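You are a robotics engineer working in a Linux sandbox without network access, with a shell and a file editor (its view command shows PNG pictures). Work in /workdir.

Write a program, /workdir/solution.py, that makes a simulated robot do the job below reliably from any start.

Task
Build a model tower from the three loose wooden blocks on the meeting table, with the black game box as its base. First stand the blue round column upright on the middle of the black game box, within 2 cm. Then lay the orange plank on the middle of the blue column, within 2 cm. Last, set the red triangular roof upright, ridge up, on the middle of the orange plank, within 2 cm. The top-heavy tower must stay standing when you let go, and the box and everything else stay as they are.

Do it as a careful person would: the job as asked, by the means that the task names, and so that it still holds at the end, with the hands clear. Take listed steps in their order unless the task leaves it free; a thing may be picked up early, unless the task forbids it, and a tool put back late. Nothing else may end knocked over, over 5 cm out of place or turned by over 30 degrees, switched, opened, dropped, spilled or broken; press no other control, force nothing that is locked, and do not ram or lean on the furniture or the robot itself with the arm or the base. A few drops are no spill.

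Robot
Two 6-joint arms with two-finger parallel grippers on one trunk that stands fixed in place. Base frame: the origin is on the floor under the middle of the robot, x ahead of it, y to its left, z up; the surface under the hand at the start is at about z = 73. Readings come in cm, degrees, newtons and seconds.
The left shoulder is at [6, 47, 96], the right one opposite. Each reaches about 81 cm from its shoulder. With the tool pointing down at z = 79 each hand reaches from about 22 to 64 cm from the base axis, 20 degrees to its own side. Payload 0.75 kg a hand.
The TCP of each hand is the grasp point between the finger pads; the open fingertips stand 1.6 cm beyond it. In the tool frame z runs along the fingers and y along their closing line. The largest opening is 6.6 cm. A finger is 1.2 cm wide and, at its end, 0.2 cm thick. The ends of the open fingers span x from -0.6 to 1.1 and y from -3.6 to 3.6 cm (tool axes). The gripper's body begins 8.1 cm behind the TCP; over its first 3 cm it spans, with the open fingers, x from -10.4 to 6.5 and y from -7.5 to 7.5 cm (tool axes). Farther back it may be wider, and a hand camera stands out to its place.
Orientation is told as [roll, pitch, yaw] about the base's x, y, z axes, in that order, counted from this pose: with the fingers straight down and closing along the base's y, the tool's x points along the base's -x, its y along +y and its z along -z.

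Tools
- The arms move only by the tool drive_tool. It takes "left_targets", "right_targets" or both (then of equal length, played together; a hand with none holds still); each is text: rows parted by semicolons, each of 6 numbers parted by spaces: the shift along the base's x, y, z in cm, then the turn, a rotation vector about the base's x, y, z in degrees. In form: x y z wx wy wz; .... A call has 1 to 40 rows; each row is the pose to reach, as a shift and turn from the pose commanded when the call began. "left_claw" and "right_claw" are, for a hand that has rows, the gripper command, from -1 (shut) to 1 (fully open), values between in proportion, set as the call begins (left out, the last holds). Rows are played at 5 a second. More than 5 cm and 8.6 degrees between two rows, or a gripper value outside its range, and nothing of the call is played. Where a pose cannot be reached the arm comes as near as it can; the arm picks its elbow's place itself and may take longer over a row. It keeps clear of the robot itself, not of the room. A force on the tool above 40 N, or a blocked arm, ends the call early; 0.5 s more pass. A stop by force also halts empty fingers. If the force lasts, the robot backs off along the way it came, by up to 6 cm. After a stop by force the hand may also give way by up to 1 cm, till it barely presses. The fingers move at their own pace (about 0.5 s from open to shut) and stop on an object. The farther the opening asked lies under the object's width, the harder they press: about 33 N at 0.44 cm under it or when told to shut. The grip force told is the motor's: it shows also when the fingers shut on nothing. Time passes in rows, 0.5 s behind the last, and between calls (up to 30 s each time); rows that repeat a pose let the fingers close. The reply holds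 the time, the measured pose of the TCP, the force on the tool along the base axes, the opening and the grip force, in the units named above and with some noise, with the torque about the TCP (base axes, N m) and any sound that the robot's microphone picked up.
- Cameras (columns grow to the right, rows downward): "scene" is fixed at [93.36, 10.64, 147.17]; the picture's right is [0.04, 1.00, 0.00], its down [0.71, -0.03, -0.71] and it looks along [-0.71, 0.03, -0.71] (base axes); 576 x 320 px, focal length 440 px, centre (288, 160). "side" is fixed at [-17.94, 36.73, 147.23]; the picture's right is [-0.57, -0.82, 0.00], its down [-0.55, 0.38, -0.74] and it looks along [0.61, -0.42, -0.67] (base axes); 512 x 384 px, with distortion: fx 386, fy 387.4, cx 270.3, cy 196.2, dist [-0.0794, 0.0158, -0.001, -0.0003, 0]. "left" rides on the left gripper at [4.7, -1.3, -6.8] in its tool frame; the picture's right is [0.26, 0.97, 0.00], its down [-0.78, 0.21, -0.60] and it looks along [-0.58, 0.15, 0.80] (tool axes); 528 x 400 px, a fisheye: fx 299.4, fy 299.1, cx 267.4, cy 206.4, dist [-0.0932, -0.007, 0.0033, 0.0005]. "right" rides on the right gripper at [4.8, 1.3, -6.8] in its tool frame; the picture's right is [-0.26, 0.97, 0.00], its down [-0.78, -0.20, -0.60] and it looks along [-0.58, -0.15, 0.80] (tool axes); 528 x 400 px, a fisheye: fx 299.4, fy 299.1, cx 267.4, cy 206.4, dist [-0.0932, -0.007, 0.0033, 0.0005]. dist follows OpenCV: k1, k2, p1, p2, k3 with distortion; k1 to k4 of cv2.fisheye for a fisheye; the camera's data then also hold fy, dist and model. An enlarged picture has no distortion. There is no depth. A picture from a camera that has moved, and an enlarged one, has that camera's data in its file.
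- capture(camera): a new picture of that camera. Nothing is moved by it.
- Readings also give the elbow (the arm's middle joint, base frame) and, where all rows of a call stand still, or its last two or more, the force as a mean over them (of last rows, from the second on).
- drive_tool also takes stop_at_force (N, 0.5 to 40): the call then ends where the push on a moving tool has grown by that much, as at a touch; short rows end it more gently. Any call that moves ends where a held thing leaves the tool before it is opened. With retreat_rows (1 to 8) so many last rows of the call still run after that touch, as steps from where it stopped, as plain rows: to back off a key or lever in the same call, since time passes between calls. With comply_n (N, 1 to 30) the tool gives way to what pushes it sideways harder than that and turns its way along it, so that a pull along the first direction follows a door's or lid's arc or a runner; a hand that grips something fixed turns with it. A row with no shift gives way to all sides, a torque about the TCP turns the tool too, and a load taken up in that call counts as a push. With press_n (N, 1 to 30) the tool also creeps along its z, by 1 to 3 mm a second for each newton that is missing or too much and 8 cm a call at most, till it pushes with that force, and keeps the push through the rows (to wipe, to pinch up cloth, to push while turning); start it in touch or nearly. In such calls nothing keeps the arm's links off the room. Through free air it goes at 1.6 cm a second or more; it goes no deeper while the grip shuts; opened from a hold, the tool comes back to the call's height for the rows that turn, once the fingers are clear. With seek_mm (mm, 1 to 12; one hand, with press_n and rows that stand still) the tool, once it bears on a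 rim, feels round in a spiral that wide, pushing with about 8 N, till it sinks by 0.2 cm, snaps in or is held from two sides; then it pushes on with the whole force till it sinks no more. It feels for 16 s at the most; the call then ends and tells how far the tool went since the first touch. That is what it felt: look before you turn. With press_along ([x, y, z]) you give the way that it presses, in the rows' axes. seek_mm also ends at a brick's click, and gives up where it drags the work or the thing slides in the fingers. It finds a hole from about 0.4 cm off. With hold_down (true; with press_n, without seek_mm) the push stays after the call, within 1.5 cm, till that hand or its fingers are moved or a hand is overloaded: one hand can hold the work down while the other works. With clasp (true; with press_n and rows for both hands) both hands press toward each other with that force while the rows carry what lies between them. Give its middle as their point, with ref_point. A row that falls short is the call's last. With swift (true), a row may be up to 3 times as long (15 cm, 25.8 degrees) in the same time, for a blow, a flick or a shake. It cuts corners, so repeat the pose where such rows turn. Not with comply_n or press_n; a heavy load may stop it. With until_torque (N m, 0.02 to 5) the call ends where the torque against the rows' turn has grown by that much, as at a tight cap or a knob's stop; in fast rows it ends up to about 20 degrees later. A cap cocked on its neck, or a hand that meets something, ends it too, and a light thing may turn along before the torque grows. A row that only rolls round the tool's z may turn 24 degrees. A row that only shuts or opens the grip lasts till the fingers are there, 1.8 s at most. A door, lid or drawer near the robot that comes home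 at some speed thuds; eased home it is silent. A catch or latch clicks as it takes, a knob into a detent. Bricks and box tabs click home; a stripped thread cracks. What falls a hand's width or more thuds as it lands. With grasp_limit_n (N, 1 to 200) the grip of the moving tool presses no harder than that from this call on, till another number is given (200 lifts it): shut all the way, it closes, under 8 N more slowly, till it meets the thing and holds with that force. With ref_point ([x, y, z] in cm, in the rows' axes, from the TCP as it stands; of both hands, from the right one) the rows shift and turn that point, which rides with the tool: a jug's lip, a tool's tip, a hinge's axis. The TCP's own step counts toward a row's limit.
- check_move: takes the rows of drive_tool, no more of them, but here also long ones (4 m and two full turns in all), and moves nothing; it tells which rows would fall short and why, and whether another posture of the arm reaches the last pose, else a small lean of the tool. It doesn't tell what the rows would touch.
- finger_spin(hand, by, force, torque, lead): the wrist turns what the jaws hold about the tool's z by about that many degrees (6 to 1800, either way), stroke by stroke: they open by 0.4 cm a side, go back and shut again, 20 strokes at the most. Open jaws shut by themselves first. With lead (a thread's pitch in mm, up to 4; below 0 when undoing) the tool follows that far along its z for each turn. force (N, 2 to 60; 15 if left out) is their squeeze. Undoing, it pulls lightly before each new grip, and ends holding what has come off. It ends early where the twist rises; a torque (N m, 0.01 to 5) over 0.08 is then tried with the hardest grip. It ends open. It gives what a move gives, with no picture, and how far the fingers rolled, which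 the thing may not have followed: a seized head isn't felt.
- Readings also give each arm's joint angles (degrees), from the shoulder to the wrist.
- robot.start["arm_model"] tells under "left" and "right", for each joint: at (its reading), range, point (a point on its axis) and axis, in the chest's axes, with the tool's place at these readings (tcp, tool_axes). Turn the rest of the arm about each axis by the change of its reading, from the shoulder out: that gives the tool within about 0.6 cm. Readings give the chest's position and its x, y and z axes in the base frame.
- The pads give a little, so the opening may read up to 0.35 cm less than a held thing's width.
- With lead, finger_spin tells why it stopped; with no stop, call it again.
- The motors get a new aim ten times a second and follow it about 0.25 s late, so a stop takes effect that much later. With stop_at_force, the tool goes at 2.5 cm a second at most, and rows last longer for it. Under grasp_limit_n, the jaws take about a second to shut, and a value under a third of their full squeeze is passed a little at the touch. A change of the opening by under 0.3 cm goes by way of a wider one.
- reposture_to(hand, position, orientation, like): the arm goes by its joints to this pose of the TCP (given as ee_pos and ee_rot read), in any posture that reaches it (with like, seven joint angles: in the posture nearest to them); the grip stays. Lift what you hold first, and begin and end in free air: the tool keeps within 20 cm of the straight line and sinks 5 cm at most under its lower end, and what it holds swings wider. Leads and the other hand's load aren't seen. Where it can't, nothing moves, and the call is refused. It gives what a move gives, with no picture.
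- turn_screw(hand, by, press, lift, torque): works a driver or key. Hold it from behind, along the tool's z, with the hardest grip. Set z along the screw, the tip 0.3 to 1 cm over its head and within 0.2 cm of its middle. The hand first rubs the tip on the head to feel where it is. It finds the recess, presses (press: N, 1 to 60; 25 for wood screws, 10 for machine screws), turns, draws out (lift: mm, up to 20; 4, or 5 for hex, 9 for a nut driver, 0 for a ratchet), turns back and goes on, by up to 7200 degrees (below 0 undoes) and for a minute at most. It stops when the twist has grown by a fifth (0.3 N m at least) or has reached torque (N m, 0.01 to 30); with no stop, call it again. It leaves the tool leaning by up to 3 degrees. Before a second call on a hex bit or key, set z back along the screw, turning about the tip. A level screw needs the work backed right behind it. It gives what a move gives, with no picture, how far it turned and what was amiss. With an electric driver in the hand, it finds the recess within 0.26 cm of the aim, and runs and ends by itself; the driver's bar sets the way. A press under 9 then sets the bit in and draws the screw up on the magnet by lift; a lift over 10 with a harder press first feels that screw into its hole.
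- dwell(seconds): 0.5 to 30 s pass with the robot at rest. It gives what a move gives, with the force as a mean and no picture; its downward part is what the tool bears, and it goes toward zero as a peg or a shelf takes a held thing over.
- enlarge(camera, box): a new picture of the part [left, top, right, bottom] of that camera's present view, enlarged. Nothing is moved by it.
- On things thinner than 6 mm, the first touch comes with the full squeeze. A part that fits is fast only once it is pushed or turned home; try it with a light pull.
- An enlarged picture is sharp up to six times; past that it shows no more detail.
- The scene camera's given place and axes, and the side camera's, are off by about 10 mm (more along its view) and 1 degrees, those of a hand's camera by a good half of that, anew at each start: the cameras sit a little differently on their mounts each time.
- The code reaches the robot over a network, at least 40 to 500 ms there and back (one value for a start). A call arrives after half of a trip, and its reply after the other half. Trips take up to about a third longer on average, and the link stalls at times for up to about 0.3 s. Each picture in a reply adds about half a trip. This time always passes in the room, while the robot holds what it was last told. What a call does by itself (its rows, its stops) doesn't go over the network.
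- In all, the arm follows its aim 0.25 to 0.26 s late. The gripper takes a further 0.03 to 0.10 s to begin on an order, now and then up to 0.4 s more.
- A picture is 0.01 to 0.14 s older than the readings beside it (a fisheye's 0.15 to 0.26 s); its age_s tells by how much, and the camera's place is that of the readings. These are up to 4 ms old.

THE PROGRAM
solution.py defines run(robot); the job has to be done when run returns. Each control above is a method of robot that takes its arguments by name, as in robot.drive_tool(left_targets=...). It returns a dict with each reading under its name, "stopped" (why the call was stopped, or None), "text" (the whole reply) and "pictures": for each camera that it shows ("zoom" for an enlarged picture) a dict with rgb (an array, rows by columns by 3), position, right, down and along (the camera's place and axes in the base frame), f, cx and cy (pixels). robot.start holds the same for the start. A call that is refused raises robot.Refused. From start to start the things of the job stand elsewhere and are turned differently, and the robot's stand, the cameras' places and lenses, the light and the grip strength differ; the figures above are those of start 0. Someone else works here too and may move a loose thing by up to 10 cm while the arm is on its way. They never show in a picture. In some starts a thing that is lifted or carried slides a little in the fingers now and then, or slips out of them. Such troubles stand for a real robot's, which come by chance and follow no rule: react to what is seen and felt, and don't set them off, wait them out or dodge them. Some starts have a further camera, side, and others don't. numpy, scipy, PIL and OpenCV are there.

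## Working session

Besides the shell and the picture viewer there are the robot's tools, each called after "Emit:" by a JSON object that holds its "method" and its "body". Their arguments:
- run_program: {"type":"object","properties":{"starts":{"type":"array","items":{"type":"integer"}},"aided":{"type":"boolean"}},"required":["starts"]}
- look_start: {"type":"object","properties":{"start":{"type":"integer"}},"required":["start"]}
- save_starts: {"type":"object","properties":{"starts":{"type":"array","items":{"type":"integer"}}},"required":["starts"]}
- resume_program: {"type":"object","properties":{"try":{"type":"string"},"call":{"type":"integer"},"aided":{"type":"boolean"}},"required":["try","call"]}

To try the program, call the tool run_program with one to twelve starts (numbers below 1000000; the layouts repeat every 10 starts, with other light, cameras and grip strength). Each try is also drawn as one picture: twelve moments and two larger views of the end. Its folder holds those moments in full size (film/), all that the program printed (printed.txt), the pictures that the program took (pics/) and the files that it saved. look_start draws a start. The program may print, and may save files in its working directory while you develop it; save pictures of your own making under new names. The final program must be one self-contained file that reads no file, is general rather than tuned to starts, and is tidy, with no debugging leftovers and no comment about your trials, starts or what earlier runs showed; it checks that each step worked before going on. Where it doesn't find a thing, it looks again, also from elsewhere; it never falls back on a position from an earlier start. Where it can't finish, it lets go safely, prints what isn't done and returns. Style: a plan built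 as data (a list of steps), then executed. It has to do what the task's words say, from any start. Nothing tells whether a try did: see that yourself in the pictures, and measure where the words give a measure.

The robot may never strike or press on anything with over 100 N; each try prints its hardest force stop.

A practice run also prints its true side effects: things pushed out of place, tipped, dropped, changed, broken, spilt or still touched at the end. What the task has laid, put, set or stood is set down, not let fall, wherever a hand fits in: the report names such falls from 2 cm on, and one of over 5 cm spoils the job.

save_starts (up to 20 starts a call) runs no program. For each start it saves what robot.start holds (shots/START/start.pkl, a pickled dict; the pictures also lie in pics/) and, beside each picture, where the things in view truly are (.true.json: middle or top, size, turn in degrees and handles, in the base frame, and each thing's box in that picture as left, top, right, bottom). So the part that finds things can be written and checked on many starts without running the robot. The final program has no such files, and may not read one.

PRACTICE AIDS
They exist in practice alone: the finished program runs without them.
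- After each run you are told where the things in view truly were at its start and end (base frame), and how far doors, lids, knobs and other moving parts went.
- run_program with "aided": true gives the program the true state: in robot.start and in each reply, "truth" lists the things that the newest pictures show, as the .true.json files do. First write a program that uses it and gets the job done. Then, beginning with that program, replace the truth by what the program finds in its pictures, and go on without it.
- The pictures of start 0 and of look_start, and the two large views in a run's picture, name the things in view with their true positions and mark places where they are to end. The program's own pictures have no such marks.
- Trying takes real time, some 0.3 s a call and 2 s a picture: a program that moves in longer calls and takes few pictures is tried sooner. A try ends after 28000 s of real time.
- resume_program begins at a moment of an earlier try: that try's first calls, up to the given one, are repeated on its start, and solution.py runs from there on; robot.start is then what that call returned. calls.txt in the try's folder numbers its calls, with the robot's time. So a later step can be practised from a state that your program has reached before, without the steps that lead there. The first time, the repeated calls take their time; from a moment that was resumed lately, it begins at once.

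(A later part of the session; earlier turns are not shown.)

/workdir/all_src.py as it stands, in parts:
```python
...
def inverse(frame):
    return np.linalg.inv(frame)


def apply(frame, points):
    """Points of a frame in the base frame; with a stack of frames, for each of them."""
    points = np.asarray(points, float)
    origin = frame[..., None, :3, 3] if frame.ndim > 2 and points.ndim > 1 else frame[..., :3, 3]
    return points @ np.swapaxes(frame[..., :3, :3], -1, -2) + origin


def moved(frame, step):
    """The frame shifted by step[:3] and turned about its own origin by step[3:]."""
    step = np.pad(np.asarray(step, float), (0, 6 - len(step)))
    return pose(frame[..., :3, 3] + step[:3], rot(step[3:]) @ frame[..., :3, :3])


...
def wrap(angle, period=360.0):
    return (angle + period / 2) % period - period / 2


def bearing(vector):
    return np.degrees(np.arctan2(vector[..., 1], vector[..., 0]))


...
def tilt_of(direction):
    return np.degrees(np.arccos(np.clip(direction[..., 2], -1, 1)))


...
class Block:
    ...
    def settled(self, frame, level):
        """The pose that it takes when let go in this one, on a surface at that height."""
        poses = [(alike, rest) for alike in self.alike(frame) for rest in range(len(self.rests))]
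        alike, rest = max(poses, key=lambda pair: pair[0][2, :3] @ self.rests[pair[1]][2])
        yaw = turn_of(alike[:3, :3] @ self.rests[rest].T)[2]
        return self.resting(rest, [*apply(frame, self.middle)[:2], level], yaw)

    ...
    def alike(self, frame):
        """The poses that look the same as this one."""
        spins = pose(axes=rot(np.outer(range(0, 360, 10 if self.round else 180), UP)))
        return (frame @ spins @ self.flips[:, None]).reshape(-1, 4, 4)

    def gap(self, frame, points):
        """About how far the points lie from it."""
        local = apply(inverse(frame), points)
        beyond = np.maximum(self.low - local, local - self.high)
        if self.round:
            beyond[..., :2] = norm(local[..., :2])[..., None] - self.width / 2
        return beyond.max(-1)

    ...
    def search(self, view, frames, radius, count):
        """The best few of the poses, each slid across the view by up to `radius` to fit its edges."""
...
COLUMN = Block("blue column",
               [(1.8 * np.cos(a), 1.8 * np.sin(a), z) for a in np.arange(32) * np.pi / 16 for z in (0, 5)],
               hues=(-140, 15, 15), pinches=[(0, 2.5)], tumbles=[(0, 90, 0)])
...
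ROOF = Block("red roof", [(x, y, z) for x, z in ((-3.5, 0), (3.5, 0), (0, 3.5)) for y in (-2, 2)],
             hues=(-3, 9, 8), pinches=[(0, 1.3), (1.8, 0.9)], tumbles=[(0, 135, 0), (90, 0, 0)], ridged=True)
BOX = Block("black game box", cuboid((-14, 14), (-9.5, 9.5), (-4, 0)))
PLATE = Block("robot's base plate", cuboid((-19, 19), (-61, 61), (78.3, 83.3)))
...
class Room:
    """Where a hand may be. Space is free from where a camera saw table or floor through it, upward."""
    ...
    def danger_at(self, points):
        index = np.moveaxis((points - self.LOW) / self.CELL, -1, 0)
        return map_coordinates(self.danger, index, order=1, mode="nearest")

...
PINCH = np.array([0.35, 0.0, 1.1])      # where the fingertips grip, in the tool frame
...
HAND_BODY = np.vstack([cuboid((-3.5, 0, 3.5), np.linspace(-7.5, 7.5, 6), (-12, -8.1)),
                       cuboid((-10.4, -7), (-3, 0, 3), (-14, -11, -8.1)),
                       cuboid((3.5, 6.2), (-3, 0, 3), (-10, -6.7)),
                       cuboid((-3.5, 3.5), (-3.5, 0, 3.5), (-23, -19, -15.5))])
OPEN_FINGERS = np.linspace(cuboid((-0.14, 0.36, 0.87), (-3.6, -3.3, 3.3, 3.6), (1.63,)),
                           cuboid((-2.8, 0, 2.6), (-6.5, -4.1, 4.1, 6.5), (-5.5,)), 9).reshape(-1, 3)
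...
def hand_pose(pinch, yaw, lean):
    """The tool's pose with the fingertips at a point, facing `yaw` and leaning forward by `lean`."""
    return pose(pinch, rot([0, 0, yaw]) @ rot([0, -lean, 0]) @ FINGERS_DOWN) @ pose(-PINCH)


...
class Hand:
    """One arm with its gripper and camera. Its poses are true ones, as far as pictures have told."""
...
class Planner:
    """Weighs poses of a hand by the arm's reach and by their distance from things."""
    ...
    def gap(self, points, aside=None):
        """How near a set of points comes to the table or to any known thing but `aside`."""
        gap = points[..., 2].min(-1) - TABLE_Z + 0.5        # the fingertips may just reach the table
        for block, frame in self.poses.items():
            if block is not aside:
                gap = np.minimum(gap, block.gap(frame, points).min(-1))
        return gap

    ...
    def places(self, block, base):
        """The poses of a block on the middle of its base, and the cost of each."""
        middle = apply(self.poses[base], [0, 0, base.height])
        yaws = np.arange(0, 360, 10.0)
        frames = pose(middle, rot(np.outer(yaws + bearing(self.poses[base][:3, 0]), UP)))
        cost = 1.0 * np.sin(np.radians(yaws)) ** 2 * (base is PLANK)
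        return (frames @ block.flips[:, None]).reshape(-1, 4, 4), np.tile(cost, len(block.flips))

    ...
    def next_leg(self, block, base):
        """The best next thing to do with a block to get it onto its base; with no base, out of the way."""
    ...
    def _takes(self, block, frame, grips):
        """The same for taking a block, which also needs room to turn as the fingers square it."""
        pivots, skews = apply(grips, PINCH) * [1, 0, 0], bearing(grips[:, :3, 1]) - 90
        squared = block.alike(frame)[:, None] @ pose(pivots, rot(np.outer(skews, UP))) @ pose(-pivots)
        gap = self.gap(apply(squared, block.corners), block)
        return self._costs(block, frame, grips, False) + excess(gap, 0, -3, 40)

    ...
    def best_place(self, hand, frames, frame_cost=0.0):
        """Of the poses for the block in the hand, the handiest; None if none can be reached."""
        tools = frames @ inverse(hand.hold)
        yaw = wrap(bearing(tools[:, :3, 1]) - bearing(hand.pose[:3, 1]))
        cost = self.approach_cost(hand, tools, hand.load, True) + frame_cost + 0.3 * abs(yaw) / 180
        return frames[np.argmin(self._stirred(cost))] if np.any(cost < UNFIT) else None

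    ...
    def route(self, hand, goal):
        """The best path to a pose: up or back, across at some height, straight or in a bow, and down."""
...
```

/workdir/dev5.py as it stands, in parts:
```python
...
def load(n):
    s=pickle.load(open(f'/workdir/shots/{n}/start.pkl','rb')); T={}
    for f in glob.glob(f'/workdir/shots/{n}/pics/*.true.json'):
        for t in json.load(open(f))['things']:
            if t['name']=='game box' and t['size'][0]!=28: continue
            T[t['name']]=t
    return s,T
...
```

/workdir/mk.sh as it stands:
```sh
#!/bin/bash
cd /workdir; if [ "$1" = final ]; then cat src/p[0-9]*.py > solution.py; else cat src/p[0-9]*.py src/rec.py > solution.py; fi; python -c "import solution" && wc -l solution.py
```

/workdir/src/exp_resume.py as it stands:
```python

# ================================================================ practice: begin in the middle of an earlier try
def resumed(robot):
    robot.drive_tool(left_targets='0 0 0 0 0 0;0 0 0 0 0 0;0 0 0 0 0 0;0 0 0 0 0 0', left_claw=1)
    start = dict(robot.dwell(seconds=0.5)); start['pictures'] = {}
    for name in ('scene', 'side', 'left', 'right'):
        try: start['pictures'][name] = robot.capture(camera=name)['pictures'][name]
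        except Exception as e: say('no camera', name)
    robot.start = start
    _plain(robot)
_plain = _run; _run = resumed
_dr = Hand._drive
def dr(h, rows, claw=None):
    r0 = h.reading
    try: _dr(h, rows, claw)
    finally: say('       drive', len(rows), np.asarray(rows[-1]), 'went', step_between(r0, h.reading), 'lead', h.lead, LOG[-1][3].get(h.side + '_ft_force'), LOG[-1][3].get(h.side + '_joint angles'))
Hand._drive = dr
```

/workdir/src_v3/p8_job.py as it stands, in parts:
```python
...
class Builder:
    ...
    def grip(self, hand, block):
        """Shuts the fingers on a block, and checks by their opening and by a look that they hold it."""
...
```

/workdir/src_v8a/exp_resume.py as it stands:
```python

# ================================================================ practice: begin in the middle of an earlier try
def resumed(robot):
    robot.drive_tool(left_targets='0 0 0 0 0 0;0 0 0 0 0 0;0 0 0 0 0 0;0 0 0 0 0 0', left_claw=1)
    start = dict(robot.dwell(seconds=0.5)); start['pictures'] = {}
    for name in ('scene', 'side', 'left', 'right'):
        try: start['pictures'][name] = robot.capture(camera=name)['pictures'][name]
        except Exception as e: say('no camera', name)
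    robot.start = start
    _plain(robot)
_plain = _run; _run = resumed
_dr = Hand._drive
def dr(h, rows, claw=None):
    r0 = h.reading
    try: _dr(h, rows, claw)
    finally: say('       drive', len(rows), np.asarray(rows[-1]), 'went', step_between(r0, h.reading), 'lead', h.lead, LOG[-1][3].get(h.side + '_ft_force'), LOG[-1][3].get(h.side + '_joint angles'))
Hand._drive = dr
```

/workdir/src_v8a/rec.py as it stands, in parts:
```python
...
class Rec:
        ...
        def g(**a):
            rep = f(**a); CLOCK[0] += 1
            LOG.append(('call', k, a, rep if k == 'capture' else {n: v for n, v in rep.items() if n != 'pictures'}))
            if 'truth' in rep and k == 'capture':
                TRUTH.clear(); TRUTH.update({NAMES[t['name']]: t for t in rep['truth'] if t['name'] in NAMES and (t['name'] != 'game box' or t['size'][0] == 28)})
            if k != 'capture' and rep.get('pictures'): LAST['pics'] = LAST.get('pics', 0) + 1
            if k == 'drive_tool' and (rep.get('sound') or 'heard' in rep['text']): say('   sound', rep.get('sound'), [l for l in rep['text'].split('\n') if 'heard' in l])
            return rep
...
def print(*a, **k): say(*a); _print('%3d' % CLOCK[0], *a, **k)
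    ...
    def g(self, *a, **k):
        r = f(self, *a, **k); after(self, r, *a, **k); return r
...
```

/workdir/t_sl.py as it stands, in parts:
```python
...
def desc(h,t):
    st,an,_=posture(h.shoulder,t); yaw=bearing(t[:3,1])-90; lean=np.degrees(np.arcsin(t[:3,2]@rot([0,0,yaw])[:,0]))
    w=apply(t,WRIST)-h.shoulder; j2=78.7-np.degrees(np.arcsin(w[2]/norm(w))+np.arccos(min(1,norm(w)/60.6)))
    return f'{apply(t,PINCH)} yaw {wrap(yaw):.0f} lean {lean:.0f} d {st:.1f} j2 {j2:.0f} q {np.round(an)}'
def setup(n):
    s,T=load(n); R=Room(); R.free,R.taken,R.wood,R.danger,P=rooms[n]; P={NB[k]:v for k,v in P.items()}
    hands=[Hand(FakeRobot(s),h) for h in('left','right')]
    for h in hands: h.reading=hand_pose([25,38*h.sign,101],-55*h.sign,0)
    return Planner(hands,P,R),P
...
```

```bash
cd /workdir && cat t_plan5.py | head -30; cat > t_cmp.py <<'E'
import sys,glob,pickle,time,numpy as np
def load_ver(d):
    ns={'__name__':'v'+d}; import types; m=types.ModuleType('v'+d); sys.modules['v'+d]=m
    exec(compile(''.join(open(f).read() for f in sorted(glob.glob(d+'/p[0-9]*.py'))),d,'exec'),m.__dict__); return m
rooms={}
for f in sorted(glob.glob('rooms[0-9]*.pkl')): rooms.update(pickle.load(open(f,'rb')))
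class FR:
    def __init__(s,st): s.start=st
def plan(m,n):
    s=pickle.load(open(f'shots/{n}/start.pkl','rb')); R=m.Room(); R.free,R.taken,R.wood,R.danger,P=rooms[n]
    NB={b.name:b for b in (m.COLUMN,m.PLANK,m.ROOF,m.BOX,m.PLATE)}; P={NB[k]:v for k,v in P.items()}
    hands=[m.Hand(FR(s),h) for h in('left','right')]
    for h in hands: h.reading=m.hand_pose([25,38*h.sign,101],-55*h.sign,0)
    pl=m.Planner(hands,P,R); out=[]
    for b,base in((m.COLUMN,m.BOX),(m.PLANK,m.COLUMN),(m.ROOF,m.PLANK)):
        for i in range(3):
            leg=pl.next_leg(b,base); h=leg.hand; tool=P[b]@leg.grip
            if leg.deed!='carry': out.append(leg.deed); P[b]=leg.spot; continue
            r=pl.route(h,tool@m.STAND_OFF); h.reading=tool; h.load=b; h.hold=m.inverse(leg.grip); del P[b]
            f=pl.best_place(h,*pl.places(b,base)) if leg.spot is None else pl.best_place(h,b.alike(leg.spot))
            put=f@leg.grip; r2=pl.route(h,m.moved(put,m.HOVER*m.UP))
            pin=m.apply(leg.grip,m.PINCH)
            out.append(f'{h.side[0]}{leg.cost:.1f} s{0 if b.round else m.wrap(m.bearing(leg.grip[:3,1])-90,180):.0f} a{abs(pin[0]):.0f} y{pin[1]:.1f} l{m.tilt_of(-tool[:3,2]):.0f} Y{m.bearing(put[:3,1]):.0f} z{r[:,2,3].max():.0f},{r2[:,2,3].max():.0f}'+('' if leg.spot is None else ' relay'))
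            P[b]=b.settled(f,m.apply(f,b.corners)[:,2].min()); h.load=None; h.reading=put@m.STAND_OFF
            if leg.spot is None: break
    return out
A,B=load_ver('src_v7'),load_ver('src')
for n in map(int,sys.argv[1:]):
    a,b=plan(A,n),plan(B,n); print(n,' | '.join(a),flush=True)
    if a!=b: print(' >',' | '.join(b),flush=True)
E
export OMP_NUM_THREADS=1 OPENBLAS_NUM_THREADS=1; (timeout 560 python t_cmp.py 0 1 2 3 4 > /tmp/c_a.txt 2>&1 &) ; timeout 560 python t_cmp.py 5 6 7 8 9 > /tmp/c_b.txt 2>&1; sleep 20; cat /tmp/c_a.txt /tmp/c_b.txt
```

```text
from dev5 import *
rooms={**pickle.load(open('rooms0.pkl','rb')),**pickle.load(open('rooms20.pkl','rb'))}
def desc(h,t):
    st,an,_=posture(h.shoulder,t); yaw=bearing(t[:3,1])-90; lean=np.degrees(np.arcsin(t[:3,2]@rot([0,0,yaw])[:,0]))
    return f'yaw {wrap(yaw):.0f} lean {lean:.0f} d {st:.1f} q {np.round(an)}'
def setup(n):
    s,T=load(n); R=Room(); R.free,R.taken,R.wood,R.danger,P=rooms[n]; P={NB[k]:v for k,v in P.items()}
    hands=[Hand(FakeRobot(s),h) for h in('left','right')]
    for h in hands: h.reading=hand_pose([25,38*h.sign,101],-55*h.sign,0)
    return Planner(hands,P,R),P
def build(pl,P,b,base,quiet=False):
    out=[]
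    for i in range(4):
        t=time.time()
        try:
            if b.on_side(P[b]):
                leg=pl.nudge(b); out.append(f'nudge {leg.cost:.1f}'); P[b]=b.resting(0,[*P[b][:2,3],73],bearing(P[b][:3,0])); continue
            leg=pl.next_leg(b,base)
            h=leg.hand; tool=P[b]@leg.grip; t1=time.time()-t
            skew=wrap(bearing(leg.grip[:3,1])-90,180) if not b.round else 0
            r=pl.route(h,tool@STAND_OFF); h.reading=tool; h.load=b; h.hold=inverse(leg.grip); del P[b]
            f=pl.best_place(h,*pl.places(b,base)) if leg.spot is None else pl.best_place(h,b.alike(leg.spot))
            put=f@leg.grip
            r2=pl.route(h,moved(put,HOVER*UP))
        except Trouble as e:
            out.append('TROUBLE '+str(e)[:20]); P[b]=pl.places(b,base)[0][0]
            for h in pl.hands: h.load=None
            if not quiet: print(out)
            break
        out.append(f'{h.side[0]} {leg.cost:.1f}'+('' if leg.spot is None else f' relay tilt {tilt_of(leg.spot[:3,2]):.0f}')+f' t{t1:.0f}')
0 l0.2 s0 a0 y0.0 l22 Y18 z102,85 | l1.1 s0 a0 y0.0 l22 Y58 z88,88 | r3.0 s0 a0 y0.0 l22 Y-72 z102,90
1 r0.9 s0 a0 y0.0 l37 Y105 z102,85 | l5.4 s0 a0 y0.0 l37 Y45 z102,88 | r3.5 s0 a0 y0.0 l22 Y-75 z86,90
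2 r6.2 s0 a0 y0.0 l37 Y163 z102,85 | l8.6 s-12 a0 y-0.1 l22 Y-12 z102,79 relay | r0.3 s0 a0 y0.0 l15 Y173 z86,88 | r0.4 s0 a0 y0.0 l15 Y-7 z92,90
 > l7.7 s0 a0 y0.0 l45 Y33 z102,85 | l8.6 s-12 a0 y-0.1 l22 Y-12 z85,79 relay | r0.3 s0 a0 y0.0 l15 Y173 z102,88 | r0.4 s0 a0 y0.0 l15 Y-7 z92,90
3 l0.7 s0 a0 y0.0 l30 Y50 z102,84 | l4.8 s-22 a0 y-0.2 l30 Y48 z87,88 | l1.9 s0 a0 y0.0 l37 Y60 z90,91
5 l0.0 s0 a0 y0.0 l0 Y88 z102,85 | l1.0 s0 a0 y0.0 l22 Y68 z89,88 | r3.4 s0 a0 y0.0 l22 Y-62 z102,90
6 l1.6 s0 a0 y0.0 l37 Y44 z102,84 | l6.9 s-32 a0 y-0.3 l38 Y42 z86,88 | r1.7 s0 a0 y0.0 l30 Y-86 z102,90
7 l0.6 s0 a0 y-0.0 l30 Y-96 z102,84 | l0.8 s0 a0 y0.0 l22 Y54 z88,88 | l5.9 s-32 a0 y0.3 l37 Y42 z91,91
8 r1.6 s0 a0 y0.0 l30 Y162 z102,85 | r5.2 s0 a0 y0.0 l45 Y52 z90,88 | r1.1 s0 a0 y-0.0 l23 Y52 z93,91
9 l1.1 s0 a0 y0.0 l38 Y46 z102,85 | l3.7 s0 a0 y0.0 l30 Y36 z86,88 | r0.2 s0 a0 y0.0 l15 Y36 z102,90
```

```bash
cd /workdir && cat /tmp/c_a.txt | tail -2; cat > /tmp/t_2.py <<'E'
import sys; sys.path.insert(0,'/workdir')
from t_sl import *
for n in (2,22,32):
    if n not in rooms: continue
    pl,P=setup(n)
    print(n,{b.name:(p[:3,3].round(1),round(bearing(p[:3,0]))) for b,p in P.items()})
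    grips,gc=pl.grips(COLUMN); T=pl._takes(COLUMN,P[COLUMN],grips)+gc
    for i,h in enumerate(pl.hands):
        s,c=np.unravel_index(np.argmin(T[i]),T[i].shape); t=COLUMN.alike(P[COLUMN])[s]@grips[c]
        f=apply(t,OPEN_FINGERS)
        print(h.side,T[i].min().round(1),desc(h,t),{b.name:b.gap(p,f).min().round(2) for b,p in P.items()},pl.gap(apply(t,HAND_BODY),COLUMN).round(1),pl.room.danger_at(apply(t,HAND_BODY)).max().round(2))
    leg=pl.next_leg(COLUMN,BOX); print(leg.hand.side,leg.cost,desc(leg.hand,P[COLUMN]@leg.grip),leg.spot is not None)
E
python /tmp/t_2.py; grep -h "LEG carry blue" runs/*start{2,12,22,42,52,62,82,92,122}/dbg.txt 2>/dev/null
```

```text
3 l0.7 s0 a0 y0.0 l30 Y50 z102,84 | l4.8 s-22 a0 y-0.2 l30 Y48 z87,88 | l1.9 s0 a0 y0.0 l37 Y60 z90,91
4 r1.2 s0 a0 y0.0 l37 Y-167 z102,85 | r1.2 s0 a0 y0.0 l38 Y73 z88,88 | r1.1 s0 a0 y-0.0 l22 Y73 z94,91
2 {"robot's base plate": (array([0., 0., 0.]), 0), 'black game box': (array([ 49.6, -11.7,  77. ]), 133), 'red roof': (array([ 29. , -15.8,  73. ]), 46), 'orange plank': (array([54.7, 13.6, 73. ]), 47), 'blue column': (array([52.3,  4.3, 73. ]), 0)}
left 3.3 [52.28  4.26 75.69] yaw -100 lean 38 d 57.3 j2 63 q [-41.  59.  87.  16.] {"robot's base plate": np.float64(27.14), 'black game box': np.float64(0.66), 'red roof': np.float64(24.49), 'orange plank': np.float64(3.41), 'blue column': np.float64(1.5)} 3.3 0.0
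right 7.7 [52.28  4.26 75.67] yaw 50 lean 30 d 58.8 j2 67 q [ 2. 44. -3. 12.] {"robot's base plate": np.float64(24.92), 'black game box': np.float64(0.61), 'red roof': np.float64(21.39), 'orange plank': np.float64(3.94), 'blue column': np.float64(1.51)} 2.5 0.0
left 7.660406657352379 [52.28  4.26 75.7 ] yaw -100 lean 45 d 56.7 j2 63 q [-51.  58.  96.  16.] False
22 {"robot's base plate": (array([0., 0., 0.]), 0), 'black game box': (array([ 49.5, -11.3,  77. ]), 133), 'red roof': (array([ 28.8, -15. ,  73. ]), 44), 'orange plank': (array([55. , 13.9, 73. ]), 45), 'blue column': (array([52.4,  4.8, 73. ]), 0)}
left 2.9 [52.36  4.78 75.69] yaw -100 lean 38 d 57.1 j2 62 q [-41.  59.  88.  16.] {"robot's base plate": np.float64(27.22), 'black game box': np.float64(0.72), 'red roof': np.float64(24.46), 'orange plank': np.float64(3.41), 'blue column': np.float64(1.5)} 3.3 0.0
right 11.9 [52.36  4.78 75.69] yaw 40 lean 37 d 57.2 j2 63 q [-12.  31.  18.  16.] {"robot's base plate": np.float64(24.74), 'black game box': np.float64(0.3), 'red roof': np.float64(20.97), 'orange plank': np.float64(3.29), 'blue column': np.float64(1.5)} 1.3 0.0
left 6.516568702566056 [52.36  4.78 75.7 ] yaw -100 lean 45 d 56.5 j2 63 q [-52.  58.  97.  16.] False
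32 {"robot's base plate": (array([0., 0., 0.]), 0), 'black game box': (array([ 50. , -12.3,  77. ]), 133), 'red roof': (array([ 29.3, -16.3,  73. ]), 46), 'orange plank': (array([55.4, 13.4, 73. ]), 47), 'blue column': (array([52.8,  4.1, 73. ]), 0)}
left 3.1 [52.83  4.14 75.69] yaw -100 lean 37 d 57.8 j2 65 q [-41.  60.  86.  14.] {"robot's base plate": np.float64(27.69), 'black game box': np.float64(0.94), 'red roof': np.float64(24.95), 'orange plank': np.float64(3.41), 'blue column': np.float64(1.5)} 3.3 0.0
right 5.3 [52.83  4.14 75.69] yaw 40 lean 38 d 57.0 j2 62 q [-11.  30.  17.  16.] {"robot's base plate": np.float64(25.21), 'black game box': np.float64(0.51), 'red roof': np.float64(21.1), 'orange plank': np.float64(3.36), 'blue column': np.float64(1.5)} 1.3 0.0
right 5.718657806190331 [52.83  4.14 75.69] yaw 40 lean 38 d 57.0 j2 62 q [-11.  30.  17.  16.] False
  0 LEG carry blue column left cost 5.3 along 0 skew 0 [54.2  6.8 75.7] yaw -80 lean 30 d 55.3 q [-30.  47.  65.] RELAY [36.  3.]
 52 LEG carry blue column right cost 0.0 along 0 skew 0 [36.5  3.1 75.6] yaw 40 lean 15 d 53.8 q [-7. 49. 24.] 
  0 LEG carry blue column right cost 6.1 along 0 skew 0 [52.9  4.6 75.7] yaw 40 lean 38 d 57.4 q [-11.  31.  17.  15.] 
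  0 LEG carry blue column right cost 6.3 along 0 skew 0 [52.3  4.5 75.7] yaw 50 lean 37 d 56.8 q [ 3. 29. -4. 17.] 
```

```bash
cd /workdir && cat src/p[0-9]*.py src/rec.py src/exp_resume.py > solution.py && python -c "import solution"
```

```text
(no output)
```

Emit:
{"method": "resume_program", "body": {"try": "033_start167", "call": 96}}

```text
start 167: the program ran to its end; ended at 375 s after 161 calls; force stops 0; side effects: none; picture: runs/039_start167/film.png
truly, at the start (base frame, cm): toy column middle [50.3, 32.6, 75.5], turned 63.0 degrees; game box middle [51.8, 4.6, 75.0], turned 14.0 degrees; toy plank middle [42.6, 33.4, 74.0], turned -135.0 degrees; toy roof middle [21.5, -3.0, 74.7], turned -135.0 degrees; torn carton front flap middle [54.7, 61.5, 96.6], turned to 100.0 degrees (shut 0.0, open 130.0); bag of wetsuits middle [72.7, 52.0, 91.3], turned -118.0 degrees; torn carton middle [72.7, 52.0, 83.0], turned -118.0 degrees
truly, at the end (base frame, cm): toy column middle [51.7, 4.6, 79.5], turned 97.0 degrees; game box middle [51.8, 4.6, 75.0], turned 14.0 degrees; toy plank middle [51.7, 4.7, 83.0], turned -41.0 degrees; toy roof middle [51.8, 4.7, 85.7], turned -41.0 degrees; torn carton front flap middle [54.7, 61.5, 96.6], turned to 100.0 degrees (shut 0.0, open 130.0)
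truly, parts that move: torn carton front flap turns from 0 (shut) to 130 (open) degrees: 100 at the start, 100 to 100 on the way, 100 at the end
 93 Trouble: the red roof is no longer between the fingers.
```

```bash
cd /workdir && grep -E "survey|LEG|Trouble|PUT|shut|place" runs/039_start167/dbg.txt | cut -c1-230; python t_contact.py runs/039_start167 10-60 | cut -c1-150
```

```text
  6 survey {'me box': ([51.2, 4.6, 77.0], 14, 0), 'd roof': ([20.8, -3.1, 73.0], 48, 0), ' plank': ([49.5, 23.9, 73.0], 108, 0), 'column': ([51.3, 4.8, 77.0], 0, 0)} cpu 27
  6 LEG carry orange plank left cost 0.7 along 0 skew 0 [49.5 23.9 74.1] yaw -72 lean 22 d 44.1 q [-33.  34.  77.  40.] 
 32    shut 3.9
 36   place [51.3  4.8 82.9] yaw -40 lean 22 d 54.8 q [ 2. 50. -5. 32.]
 63   PUT [0.21, 0.09, inf]
 63 LEG carry red roof left cost 7.1 along 0 skew -32 [20.5 -2.9 74.5] yaw -164 lean 45 d 54.5 q [-44.  77. 124.  19.] 
 90    shut 4.0
 92   place [51.1  4.9 85.4] yaw -25 lean 44 d 48.7 q [ 44.  25. -58.  42.]
 93 Trouble: the red roof is no longer between the fingers.
101 survey {'me box': ([51.2, 4.6, 77.0], 14, 0), 'column': ([51.3, 4.8, 77.0], 0, 0), 'd roof': ([20.7, -3.1, 73.0], 12, 0), ' plank': ([51.3, 4.8, 82.0], 139, 0)} cpu 58
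101 LEG carry red roof left cost 1.8 along 0 skew 0 [20.7 -3.1 74.5] yaw -168 lean 37 d 54.8 q [-37.  76. 122.  21.] 
124    shut 3.9
126   place [51.3  4.8 85.3] yaw -41 lean 37 d 50.0 q [ 4. 26. -6. 42.]
154   PUT [0.21, 0.09, 0.22]
161 survey {'me box': ([51.2, 4.6, 77.0], 14, 0), 'column': ([51.3, 4.8, 77.0], 0, 0), ' plank': ([51.3, 4.8, 82.0], 139, 0), 'd roof': ([51.2, 4.9, 84.0], 139, 0)} cpu 64
6 survey [ 2.98 19.11 -4.  ] -86.0
10 inspect orange plank [ 3.16 18.97 -4.  ] -87.1
11 gap box 13.13 pt [-0.14 -3.6   1.63] in box [-1.23 22.63  6.58] | body 16.6 plank 8.04 Fz -0.2 w 6.6
12 gap box 12.25 pt [-0.14 -3.6   1.63] in box [-0.96 21.75  5.57] | body 15.8 plank 7.12 Fz 3.6 w 6.6
13 gap box 11.85 pt [-0.14 -3.6   1.63] in box [-0.9  21.35  4.31] | body 14.4 plank 5.81 Fz 3.8 w 6.6
14 gap box 11.26 pt [-0.14 -3.6   1.63] in box [-0.99 20.76  3.47] | body 13.5 plank 4.96 Fz 3.8 w 6.6
15 gap box 10.88 pt [-0.14 -3.6   1.63] in box [-0.72 20.38  2.77] | body 12.9 plank 4.32 Fz 5.1 w 6.6
16 gap box 10.16 pt [-0.14 -3.6   1.63] in box [-0.8  19.66  2.11] | body 12.3 plank 3.66 Fz 4.0 w 6.6
17 gap box 9.88 pt [-0.14 -3.6   1.63] in box [-0.58 19.38  1.19] | body 11.5 plank 2.80 Fz 5.2 w 6.6
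18 gap box 9.22 pt [-0.14 -3.6   1.63] in box [-0.56 18.72  0.55] | body 10.8 plank 2.14 Fz 4.8 w 6.6
19 gap box 8.67 pt [-0.14 -3.6   1.63] in box [-0.39 18.17 -0.22] | body 10.0 plank 1.40 Fz 5.3 w 6.6
21 inspect orange plank [ 3.47 19.02 -4.  ] -88.4
22 gap box 8.74 pt [-0.14 -3.6   1.63] in box [-0.44 18.24 -0.84] | body 9.4 plank 0.95 Fz 5.0 w 6.6
23 gap box 8.78 pt [-0.14 -3.6   1.63] in box [-0.25 18.28 -1.61] | body 9.1 plank 1.15 Fz 5.8 w 6.6
24 gap box 8.75 pt [-0.14 -3.6   1.63] in box [-0.1  18.25 -2.39] | body 9.2 plank 1.30 Fz 6.6 w 6.6
25 gap box 8.66 pt [-0.14 -3.6   1.63] in box [ 0.01 18.16 -3.02] | body 8.6 plank 1.19 Fz 6.1 w 6.6
26 gap box 8.82 pt [-0.14 -3.6   1.63] in box [ 0.03 18.32 -3.25] | body 8.4 plank 1.16 Fz 5.2 w 6.6
27 gap box 8.81 pt [-0.14 -3.6   1.63] in box [-0.13 18.31 -3.21] | body 8.4 plank 1.28 Fz 4.0 w 6.6
31 inspect orange plank [ 3.48 19.   -4.  ] -87.9
32 gap box 8.83 pt [-0.14 -3.6   1.63] in box [-0.08 18.33 -3.33] | body 8.2 plank 1.28 Fz 5.0 w 3.9
37 gap box 13.03 pt [ 0.87 -3.6   1.63] in box [ 2.44  6.14 13.03] | body 18.6 plank 15.03 Fz -1.6 w 3.9
39 inspect blue column [ 0.04 -0.04  0.  ] -13.9
40 gap box 13.02 pt [0.87 3.6  1.63] in box [ 2.95  2.51 13.02] | body 18.3 plank 15.02 Fz -0.9 w 3.9
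43 gap box 12.61 pt [0.87 3.6  1.63] in box [ 2.79  2.14 12.61] | body 17.8 plank 14.61 Fz 3.7 w 3.9
44 gap box 11.18 pt [0.87 3.6  1.63] in box [ 2.69  2.26 11.18] | body 16.5 plank 13.18 Fz 5.6 w 3.9
45 gap box 10.20 pt [0.87 3.6  1.63] in box [ 2.64  2.35 10.2 ] | body 15.6 plank 12.60 Fz -1.1 w 3.9
46 gap box 9.60 pt [0.87 3.6  1.63] in box [2.96 2.41 9.6 ] | body 15.0 plank 12.32 Fz 5.3 w 3.9
47 gap box 8.41 pt [0.87 3.6  1.63] in box [2.76 2.48 8.41] | body 13.8 plank 11.81 Fz 6.1 w 3.9
48 gap box 7.58 pt [0.87 3.6  1.63] in box [2.82 2.41 7.58] | body 13.0 plank 11.20 Fz 5.0 w 3.9
49 gap box 6.71 pt [0.87 3.6  1.63] in box [2.82 2.45 6.71] | body 12.2 plank 10.88 Fz 5.0 w 3.9
52 gap box 5.95 pt [0.87 3.6  1.63] in box [2.89 2.18 5.95] | body 11.3 plank 10.76 Fz 4.7 w 3.9
53 gap box 5.69 pt [0.87 3.6  1.63] in box [2.95 2.3  5.69] | body 11.1 plank 10.56 Fz 3.5 w 3.9
56 gap box 5.34 pt [0.87 3.6  1.63] in box [2.85 2.44 5.34] | body 10.8 plank 10.22 Fz 5.3 w 3.9
57 gap box 5.23 pt [0.87 3.6  1.63] in box [2.84 2.45 5.23] | body 10.7 plank 10.10 Fz 5.6 w 3.9
58 gap box 5.07 pt [0.87 3.6  1.63] in box [2.86 2.45 5.07] | body 10.5 plank 9.94 Fz 6.0 w 3.9
59 gap box 5.06 pt [0.87 3.6  1.63] in box [2.9  2.39 5.06] | body 10.5 plank 9.93 Fz 7.8 w 3.9
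60 gap box 5.05 pt [0.87 3.6  1.63] in box [2.99 2.42 5.05] | body 10.5 plank 9.93 Fz 1.7 w 6.6
101 survey [0.15 0.09 5.  ] -54.7
161 survey [0.15 0.09 5.  ] -54.7
```

```bash
cd /workdir && cat > t_skew.py <<'E'
import glob,re
for f in sorted(glob.glob('runs/*/dbg.txt')):
    if int(f.split('/')[1][:3])<10: continue
    L=open(f).read().split('\n')
    for i,l in enumerate(L):
        m=re.search(r'LEG (?:carry )?(red roof|orange plank) (\w+) cost ([\d.]+) along (\d) skew (-?\d+) .* lean (-?\d+)',l)
        if m and abs(int(m[5]))>15:
            mids=[];end='';pin=''
            for k in L[i+1:]:
                if 'LEG' in k: break
                if 'inspect' in k and not mids: pin=re.search(r'pinch (\[.*?\])',k)[1]
                mm=re.search(r'mid (\[.*?\])',k)
                if mm: mids.append(re.sub(' +',' ',mm[1]))
                if 'Trouble' in k: end=k[-40:]; break
            if mids: print(f.split('/')[1],m[1][-5:],'al',m[4],'skew',m[5],'lean',m[6],'pinch',re.sub(' +',' ',pin),'mid',mids[0],mids[-1],end)
E
python t_skew.py | sort -k2,2 -s
```

```text
022_start81  roof al 0 skew -32 lean 30 pinch [0.11 0.3 1.46] mid [-0.19 0.05 1.74] [-0.12 0.07 1.68] 
022_start89  roof al 2 skew -22 lean -0 pinch [ 1.69 -0.05 0.81] mid [1.82 0.09 0.74] [1.85 0.06 0.67] 
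023_start89  roof al 2 skew -22 lean 0 pinch [1.76 0.01 0.82] mid [2.05 0.02 0.79] [2.05 0.12 0.69] 
024_start97  roof al 0 skew -32 lean 37 pinch [-0.2 0.36 1.25] mid [0.13 0. 1.33] [0.13 0.01 1.39] 
030_start137  roof al 0 skew -32 lean 37 pinch [-0.2 0.35 1.35] mid [ 0.53 -0.04 1.19] [ 0.56 -0.02 1.19] 
034_start167  roof al 0 skew -32 lean 45 pinch [0.01 0.28 1.38] mid [0.17 0.02 1.61] [0.22 0. 1.65] 
036_start167  roof al 0 skew -32 lean 45 pinch [-0.11 0.24 1.22] mid [-0.18 0. 1.62] [-0.15 -0.03 1.56] 
038_start167  roof al 0 skew -32 lean 37 pinch [-0.13 0.3 1.31] mid [ 1.59 -0.05 0.29] [ 1.59 -0.05 0.29] d roof is no longer between the fingers.
039_start167  roof al 0 skew -32 lean 45 pinch [-0.04 0.22 1.4 ] mid [0.32 0.01 1.48] [0.32 0.01 1.48] d roof is no longer between the fingers.
014_start73 plank al 0 skew -22 lean 30 pinch [-0.02 -0.01 0.82] mid [ 0.3 -0.01 1.49] [ 0.31 -0.03 1.45] 
014_start76 plank al 0 skew -32 lean 37 pinch [-0.21 -0.26 0.81] mid [-0.55 0.04 1.54] [-0.65 -0.1 1.47] 
022_start81 plank al 2 skew -32 lean -37 pinch [-1.93 -0.18 1.2 ] mid [ 2.59 -0.08 3.43] [ 2.6 -0.02 3.71] 
022_start85 plank al 3 skew -32 lean 15 pinch [ 2.84 -0.19 0.67] mid [ 3.85 -0.33 -0.09] [ 3.87 -0.34 -0.12] 
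022_start89 plank al 3 skew -22 lean -30 pinch [-2.99 -0.29 1.03] mid [ 3.44 -0.22 3.36] [ 3.63 -0.34 3.08] 
023_start89 plank al 3 skew -22 lean 37 pinch [ 2.99 -0.72 1.07] mid [ 2.78 0.06 -0.19] [ 2.82 0.06 -0.18] ank could not be brought onto its place.
024_start92 plank al 0 skew -32 lean 53 pinch [ 0.2 -0.4 1. ] mid [0.43 0. 0.87] [-0. -0.01 1.09] 
024_start96 plank al 0 skew -32 lean 38 pinch [-0.28 -0.35 1.16] mid [ 0.87 -0.01 0.9 ] [0.76 0.01 0.99] 
024_start98 plank al 0 skew 22 lean 38 pinch [0.13 0.23 1.01] mid [-0.03 0.13 1.18] [0.45 0.01 1.73] 
030_start122 plank al 0 skew -32 lean 45 pinch [-0.09 -0.23 0.9 ] mid [0.47 0.12 0.89] [0.53 0.11 0.93] 
038_start167 plank al 0 skew -32 lean -30 pinch [ 0.06 -0.16 1.13] mid [-0.12 0. 0.98] [-0.26 0.01 1.25] 
```

```bash
cd /workdir && cat > /tmp/t_d.py <<'E'
import sys; sys.path.insert(0,'/workdir')
from dev import *
for run in ('038_start167','039_start167','036_start167','034_start167','030_start137','024_start97'):
    L=pickle.load(open(f'runs/{run}/log.pkl','rb')); st=None; n=0; done=0; fresh=False
    for i,e in enumerate(L):
        if e[0]=='look': st=e[1]
        if e[0]=='route' and st and st['load']=='red roof' and apply(st['after'],PINCH)[2]<76:
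            p=e[2]; c=apply(p@st['hold2'],ROOF.cores); g=PLATE.gap(np.eye(4),c).min(-1)
            nxt=[x for x in L[i:] if x[0]=='call'][0]
            print(run,nxt[3]['stopped'],nxt[3]['left_ee_pos'],nxt[3]['left_ft_force'],'read0',st['reading'][:3,3])
            print('   gap',g[:12]); print('   x',apply(p,PINCH)[:12,0]); print('   z',apply(p,PINCH)[:12,2])
E
python /tmp/t_d.py
```

```text
038_start167 stopped in row 10 (left hand): the held thing left the tool; the commanded pose is now the measured one [25.43, -1.38, 84.97] [1.8, -2.4, 5.2] read0 [22.13 -2.37 76.05]
   gap [2.22 1.93 2.94 2.94 2.94 4.88 4.88 4.88 4.89 4.89 5.02 5.95]
   x [20.61 22.36 24.12 24.12 24.12 24.12 24.31 24.66 25.16 25.8  26.59 27.51]
   z [74.32 76.71 79.11 82.48 85.95 89.32 89.32 89.32 89.32 89.32 89.32 89.32]
038_start167 None [26.47, 37.41, 104.23] [10.0, -4.9, 3.2] read0 [22.13 -2.37 76.05]
   gap [2.7  2.7  2.7  2.7  2.7  2.7  2.85 3.08 3.38 3.74 4.13 4.56]
   x [23.91 23.91 23.91 23.91 23.91 23.91 24.14 24.43 24.78 25.17 25.58 26.01]
   z [83.11 83.11 83.11 83.11 83.11 83.11 83.69 84.28 84.89 85.5  86.14 86.78]
038_start167 None [28.15, -1.22, 83.66] [-14.7, 21.0, 2.1] read0 [22.13 -2.37 76.05]
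   gap [17.88 17.88 17.88 17.88 17.88 17.88 16.84 15.81 14.8  13.79 12.8  11.82]
   x [25.25 25.25 25.25 25.25 25.25 25.25 25.99 26.66 27.26 27.79 28.24 28.61]
   z [103.18 103.18 103.18 103.18 103.18 103.18 102.13 101.08 100.04  99.02  98.    97.  ]
038_start167 None [39.79, 5.13, 86.63] [8.3, -8.0, -5.1] read0 [23.08 -1.74 75.92]
   gap [2.16 1.55 2.04 2.04 2.04 2.04 2.15 2.39 2.8  3.38 4.12 5.01]
   x [21.68 23.16 24.63 24.63 24.63 24.63 24.84 25.17 25.61 26.18 26.86 27.66]
   z [74.25 76.85 79.46 79.46 79.46 79.46 79.86 80.27 80.67 81.08 81.48 81.89]
039_start167 stopped in row 9 (left hand): the held thing left the tool; the commanded pose is now the measured one [25.98, -4.53, 81.41] [-12.5, 17.1, 3.6] read0 [22.44 -2.21 76.18]
   gap [1.92 1.92 1.92 1.92 1.92 1.92 1.8  1.97 2.21 2.58 3.63 4.86]
   x [21.04 21.04 21.04 21.04 21.04 21.04 22.12 23.2  24.28 25.36 26.44 27.52]
   z [74.4  74.4  74.4  74.4  74.4  74.4  75.02 75.65 76.28 76.9  77.53 78.15]
039_start167 None [25.8, 37.58, 104.22] [1.9, -2.1, -8.4] read0 [22.44 -2.21 76.18]
   gap [1.57 1.57 1.57 1.57 1.57 1.57 2.11 2.7  3.31 3.94 4.58 5.21]
   x [24.55 24.55 24.55 24.55 24.55 24.55 25.02 25.51 26.01 26.51 27.01 27.49]
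   z [79.8  79.8  79.8  79.8  79.8  79.8  80.45 81.13 81.82 82.53 83.25 84.  ]
039_start167 None [27.78, -1.31, 83.27] [-14.0, 18.8, 1.7] read0 [22.44 -2.21 76.18]
   gap [16.37 16.37 16.37 16.37 16.37 16.37 15.26 14.18 13.11 12.06 11.03 10.02]
   x [24.93 24.93 24.93 24.93 24.93 24.93 25.82 26.64 27.36 28.   28.55 29.  ]
   z [103.13 103.13 103.13 103.13 103.13 103.13 101.98 100.84  99.72  98.61  97.53  96.46]
039_start167 None [42.94, -3.31, 87.63] [3.0, -4.2, -8.7] read0 [22.35 -2.34 76.06]
   gap [1.91 1.91 1.91 1.91 1.91 1.91 1.98 2.08 2.33 2.6  3.55 4.66]
   x [21.06 21.06 21.06 21.06 21.06 21.06 22.11 23.15 24.2  25.24 26.28 27.32]
   z [74.3  74.3  74.3  74.3  74.3  74.3  74.92 75.55 76.17 76.79 77.42 78.04]
036_start167 None [41.44, -4.7, 86.54] [4.7, -4.4, -8.5] read0 [22.36 -2.28 75.97]
   gap [1.88 1.88 1.88 1.88 1.88 1.88 1.29 1.43 1.6  1.88 2.44 3.65]
   x [20.27 20.27 20.27 20.27 20.27 20.27 21.35 22.44 23.52 24.6  25.68 26.77]
   z [74.21 74.21 74.21 74.21 74.21 74.21 74.84 75.46 76.08 76.71 77.33 77.96]
034_start167 None [41.79, -4.61, 86.34] [0.6, -0.3, -8.9] read0 [22.49 -2.12 76.21]
   gap [1.91 1.91 1.91 1.91 1.91 1.91 1.44 1.69 1.89 2.2  2.97 4.19]
   x [20.55 20.55 20.55 20.55 20.55 20.55 21.63 22.72 23.8  24.88 25.97 27.05]
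   z [74.43 74.43 74.43 74.43 74.43 74.43 75.05 75.68 76.3  76.92 77.55 78.17]
030_start137 None [42.56, -3.82, 87.27] [2.9, -3.6, -8.3] read0 [22.13 -2.36 76.14]
   gap [1.89 1.89 1.89 1.89 1.89 1.89 1.78 1.89 2.11 2.38 3.36 4.51]
   x [20.58 20.58 20.58 20.58 20.58 20.58 21.66 22.74 23.82 24.9  25.97 27.04]
   z [74.39 74.39 74.39 74.39 74.39 74.39 75.01 75.63 76.25 76.88 77.5  78.12]
024_start97 None [43.34, -0.37, 89.56] [-5.9, 5.5, -5.5] read0 [22.34 -2.32 75.97]
   gap [1.89 1.89 1.89 1.89 1.89 1.89 1.75 1.8  1.89 2.06 2.69 3.74]
   x [20.8  20.8  20.8  20.8  20.8  20.8  21.78 22.75 23.73 24.71 25.69 26.66]
   z [74.28 74.28 74.28 74.28 74.28 74.28 74.9  75.52 76.15 76.77 77.39 78.02]
```

```bash
cd /workdir && ./mk.sh
```

```text
1904 solution.py
```

Emit:
{"method": "run_program", "body": {"starts": [2,22,142,152]}}

```text
start 2: the program ran to its end; ended at 316 s after 183 calls; force stops 0; side effects: none; picture: runs/040_start2/film.png
truly, at the start (base frame, cm): toy column middle [52.5, 4.0, 75.5], turned -135.0 degrees; game box middle [49.5, -12.0, 75.0], turned 132.0 degrees; toy plank middle [55.2, 13.2, 74.0], turned -135.0 degrees; toy roof middle [28.8, -15.8, 74.7], turned -135.0 degrees
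truly, at the end (base frame, cm): toy column middle [52.5, 4.0, 75.5], turned -135.0 degrees; game box middle [49.5, -12.0, 75.0], turned 132.0 degrees; toy plank middle [55.2, 13.2, 74.0], turned -135.0 degrees; toy roof middle [28.8, -15.8, 74.7], turned -135.0 degrees; torn carton front flap middle [51.2, 58.0, 96.6], turned to 100.0 degrees (shut 0.0, open 130.0)
truly, parts that move: torn carton front flap turns from 0 (shut) to 130 (open) degrees: 100 at the start, 100 to 100 on the way, 100 at the end
 16 Trouble: the blue column is not where it was seen.
 48 Trouble: the blue column is not where it was seen.
 78 Trouble: the blue column is not where it was seen.
108 Trouble: the blue column is not where it was seen.
130 Trouble: the blue column is not where it was seen.
160 Trouble: the blue column is not where it was seen.
182 Trouble: the blue column is not where it was seen.
183 Not done: stand the blue column on the middle of the black game box.
183 Not done: lay the orange plank on the middle of the blue column.
183 Not done: set the red roof, ridge up, on the middle of the orange plank.

start 22: the program ran to its end; ended at 323 s after 215 calls; force stops 0; side effects: none; picture: runs/040_start22/film.png
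truly, at the start (base frame, cm): toy column middle [52.5, 4.0, 75.5], turned -135.0 degrees; game box middle [49.5, -12.0, 75.0], turned 132.0 degrees; toy plank middle [55.2, 13.2, 74.0], turned -135.0 degrees; toy roof middle [28.8, -15.8, 74.7], turned -135.0 degrees; torn carton front flap middle [51.2, 58.0, 96.6], turned to 100.0 degrees (shut 0.0, open 130.0)
truly, at the end (base frame, cm): toy column middle [52.5, 4.0, 75.5], turned -135.0 degrees; game box middle [49.5, -12.0, 75.0], turned 132.0 degrees; toy plank middle [55.2, 13.2, 74.0], turned -135.0 degrees; toy roof middle [28.8, -15.8, 74.7], turned -135.0 degrees; torn carton front flap middle [51.2, 58.0, 96.6], turned to 100.0 degrees (shut 0.0, open 130.0)
truly, parts that move: torn carton front flap turns from 0 (shut) to 130 (open) degrees: 100 at the start, 100 to 100 on the way, 100 at the end
 24 Trouble: the blue column is not where it was seen.
 57 Trouble: the blue column is not where it was seen.
 88 Trouble: the blue column is not where it was seen.
118 Trouble: the blue column is not where it was seen.
148 Trouble: the blue column is not where it was seen.
183 Trouble: the blue column is not where it was seen.
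214 Trouble: the blue column is not where it was seen.
215 Not done: stand the blue column on the middle of the black game box.
215 Not done: lay the orange plank on the middle of the blue column.
215 Not done: set the red roof, ridge up, on the middle of the orange plank.

start 142: the program ran to its end; ended at 415 s after 304 calls; force stops 0; side effects: none; picture: runs/040_start142/film.png
truly, at the start (base frame, cm): toy column middle [52.5, 4.0, 75.5], turned -135.0 degrees; game box middle [49.5, -12.0, 75.0], turned 132.0 degrees; toy plank middle [55.2, 13.2, 74.0], turned -135.0 degrees; toy roof middle [28.8, -15.8, 74.7], turned -135.0 degrees
truly, at the end (base frame, cm): toy column middle [49.6, -12.1, 79.5], turned 18.0 degrees; game box middle [49.5, -12.0, 75.0], turned 132.0 degrees; toy plank middle [49.7, -12.1, 83.0], turned 72.0 degrees; toy roof middle [49.4, -12.2, 85.7], turned 72.0 degrees; torn carton front flap middle [51.2, 58.0, 96.6], turned to 100.0 degrees (shut 0.0, open 130.0)
truly, parts that move: torn carton front flap turns from 0 (shut) to 130 (open) degrees: 100 at the start, 100 to 100 on the way, 100 at the end
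 17 Trouble: the blue column is not where it was seen.
 99 Trouble: the blue column is no longer between the fingers.

start 152: the program ran to its end; ended at 313 s after 217 calls; force stops 0; side effects: none; picture: runs/040_start152/film.png
truly, at the start (base frame, cm): toy column middle [52.5, 4.0, 75.5], turned -135.0 degrees; game box middle [49.5, -12.0, 75.0], turned 132.0 degrees; toy plank middle [55.2, 13.2, 74.0], turned -135.0 degrees; toy roof middle [28.8, -15.8, 74.7], turned -135.0 degrees
truly, at the end (base frame, cm): toy column middle [52.5, 4.0, 75.5], turned -135.0 degrees; game box middle [49.5, -12.0, 75.0], turned 132.0 degrees; toy plank middle [55.2, 13.2, 74.0], turned -135.0 degrees; toy roof middle [28.8, -15.8, 74.7], turned -135.0 degrees; torn carton front flap middle [51.2, 58.0, 96.6], turned to 100.0 degrees (shut 0.0, open 130.0)
truly, parts that move: torn carton front flap turns from 0 (shut) to 130 (open) degrees: 100 at the start, 100 to 100 on the way, 100 at the end
 27 Trouble: the blue column is not where it was seen.
 60 Trouble: the blue column is not where it was seen.
 92 Trouble: the blue column is not where it was seen.
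121 Trouble: the blue column is not where it was seen.
154 Trouble: the blue column is not where it was seen.
186 Trouble: the blue column is not where it was seen.
216 Trouble: the blue column is not where it was seen.
217 Not done: stand the blue column on the middle of the black game box.
217 Not done: lay the orange plank on the middle of the blue column.
217 Not done: set the red roof, ridge up, on the middle of the orange plank.
```

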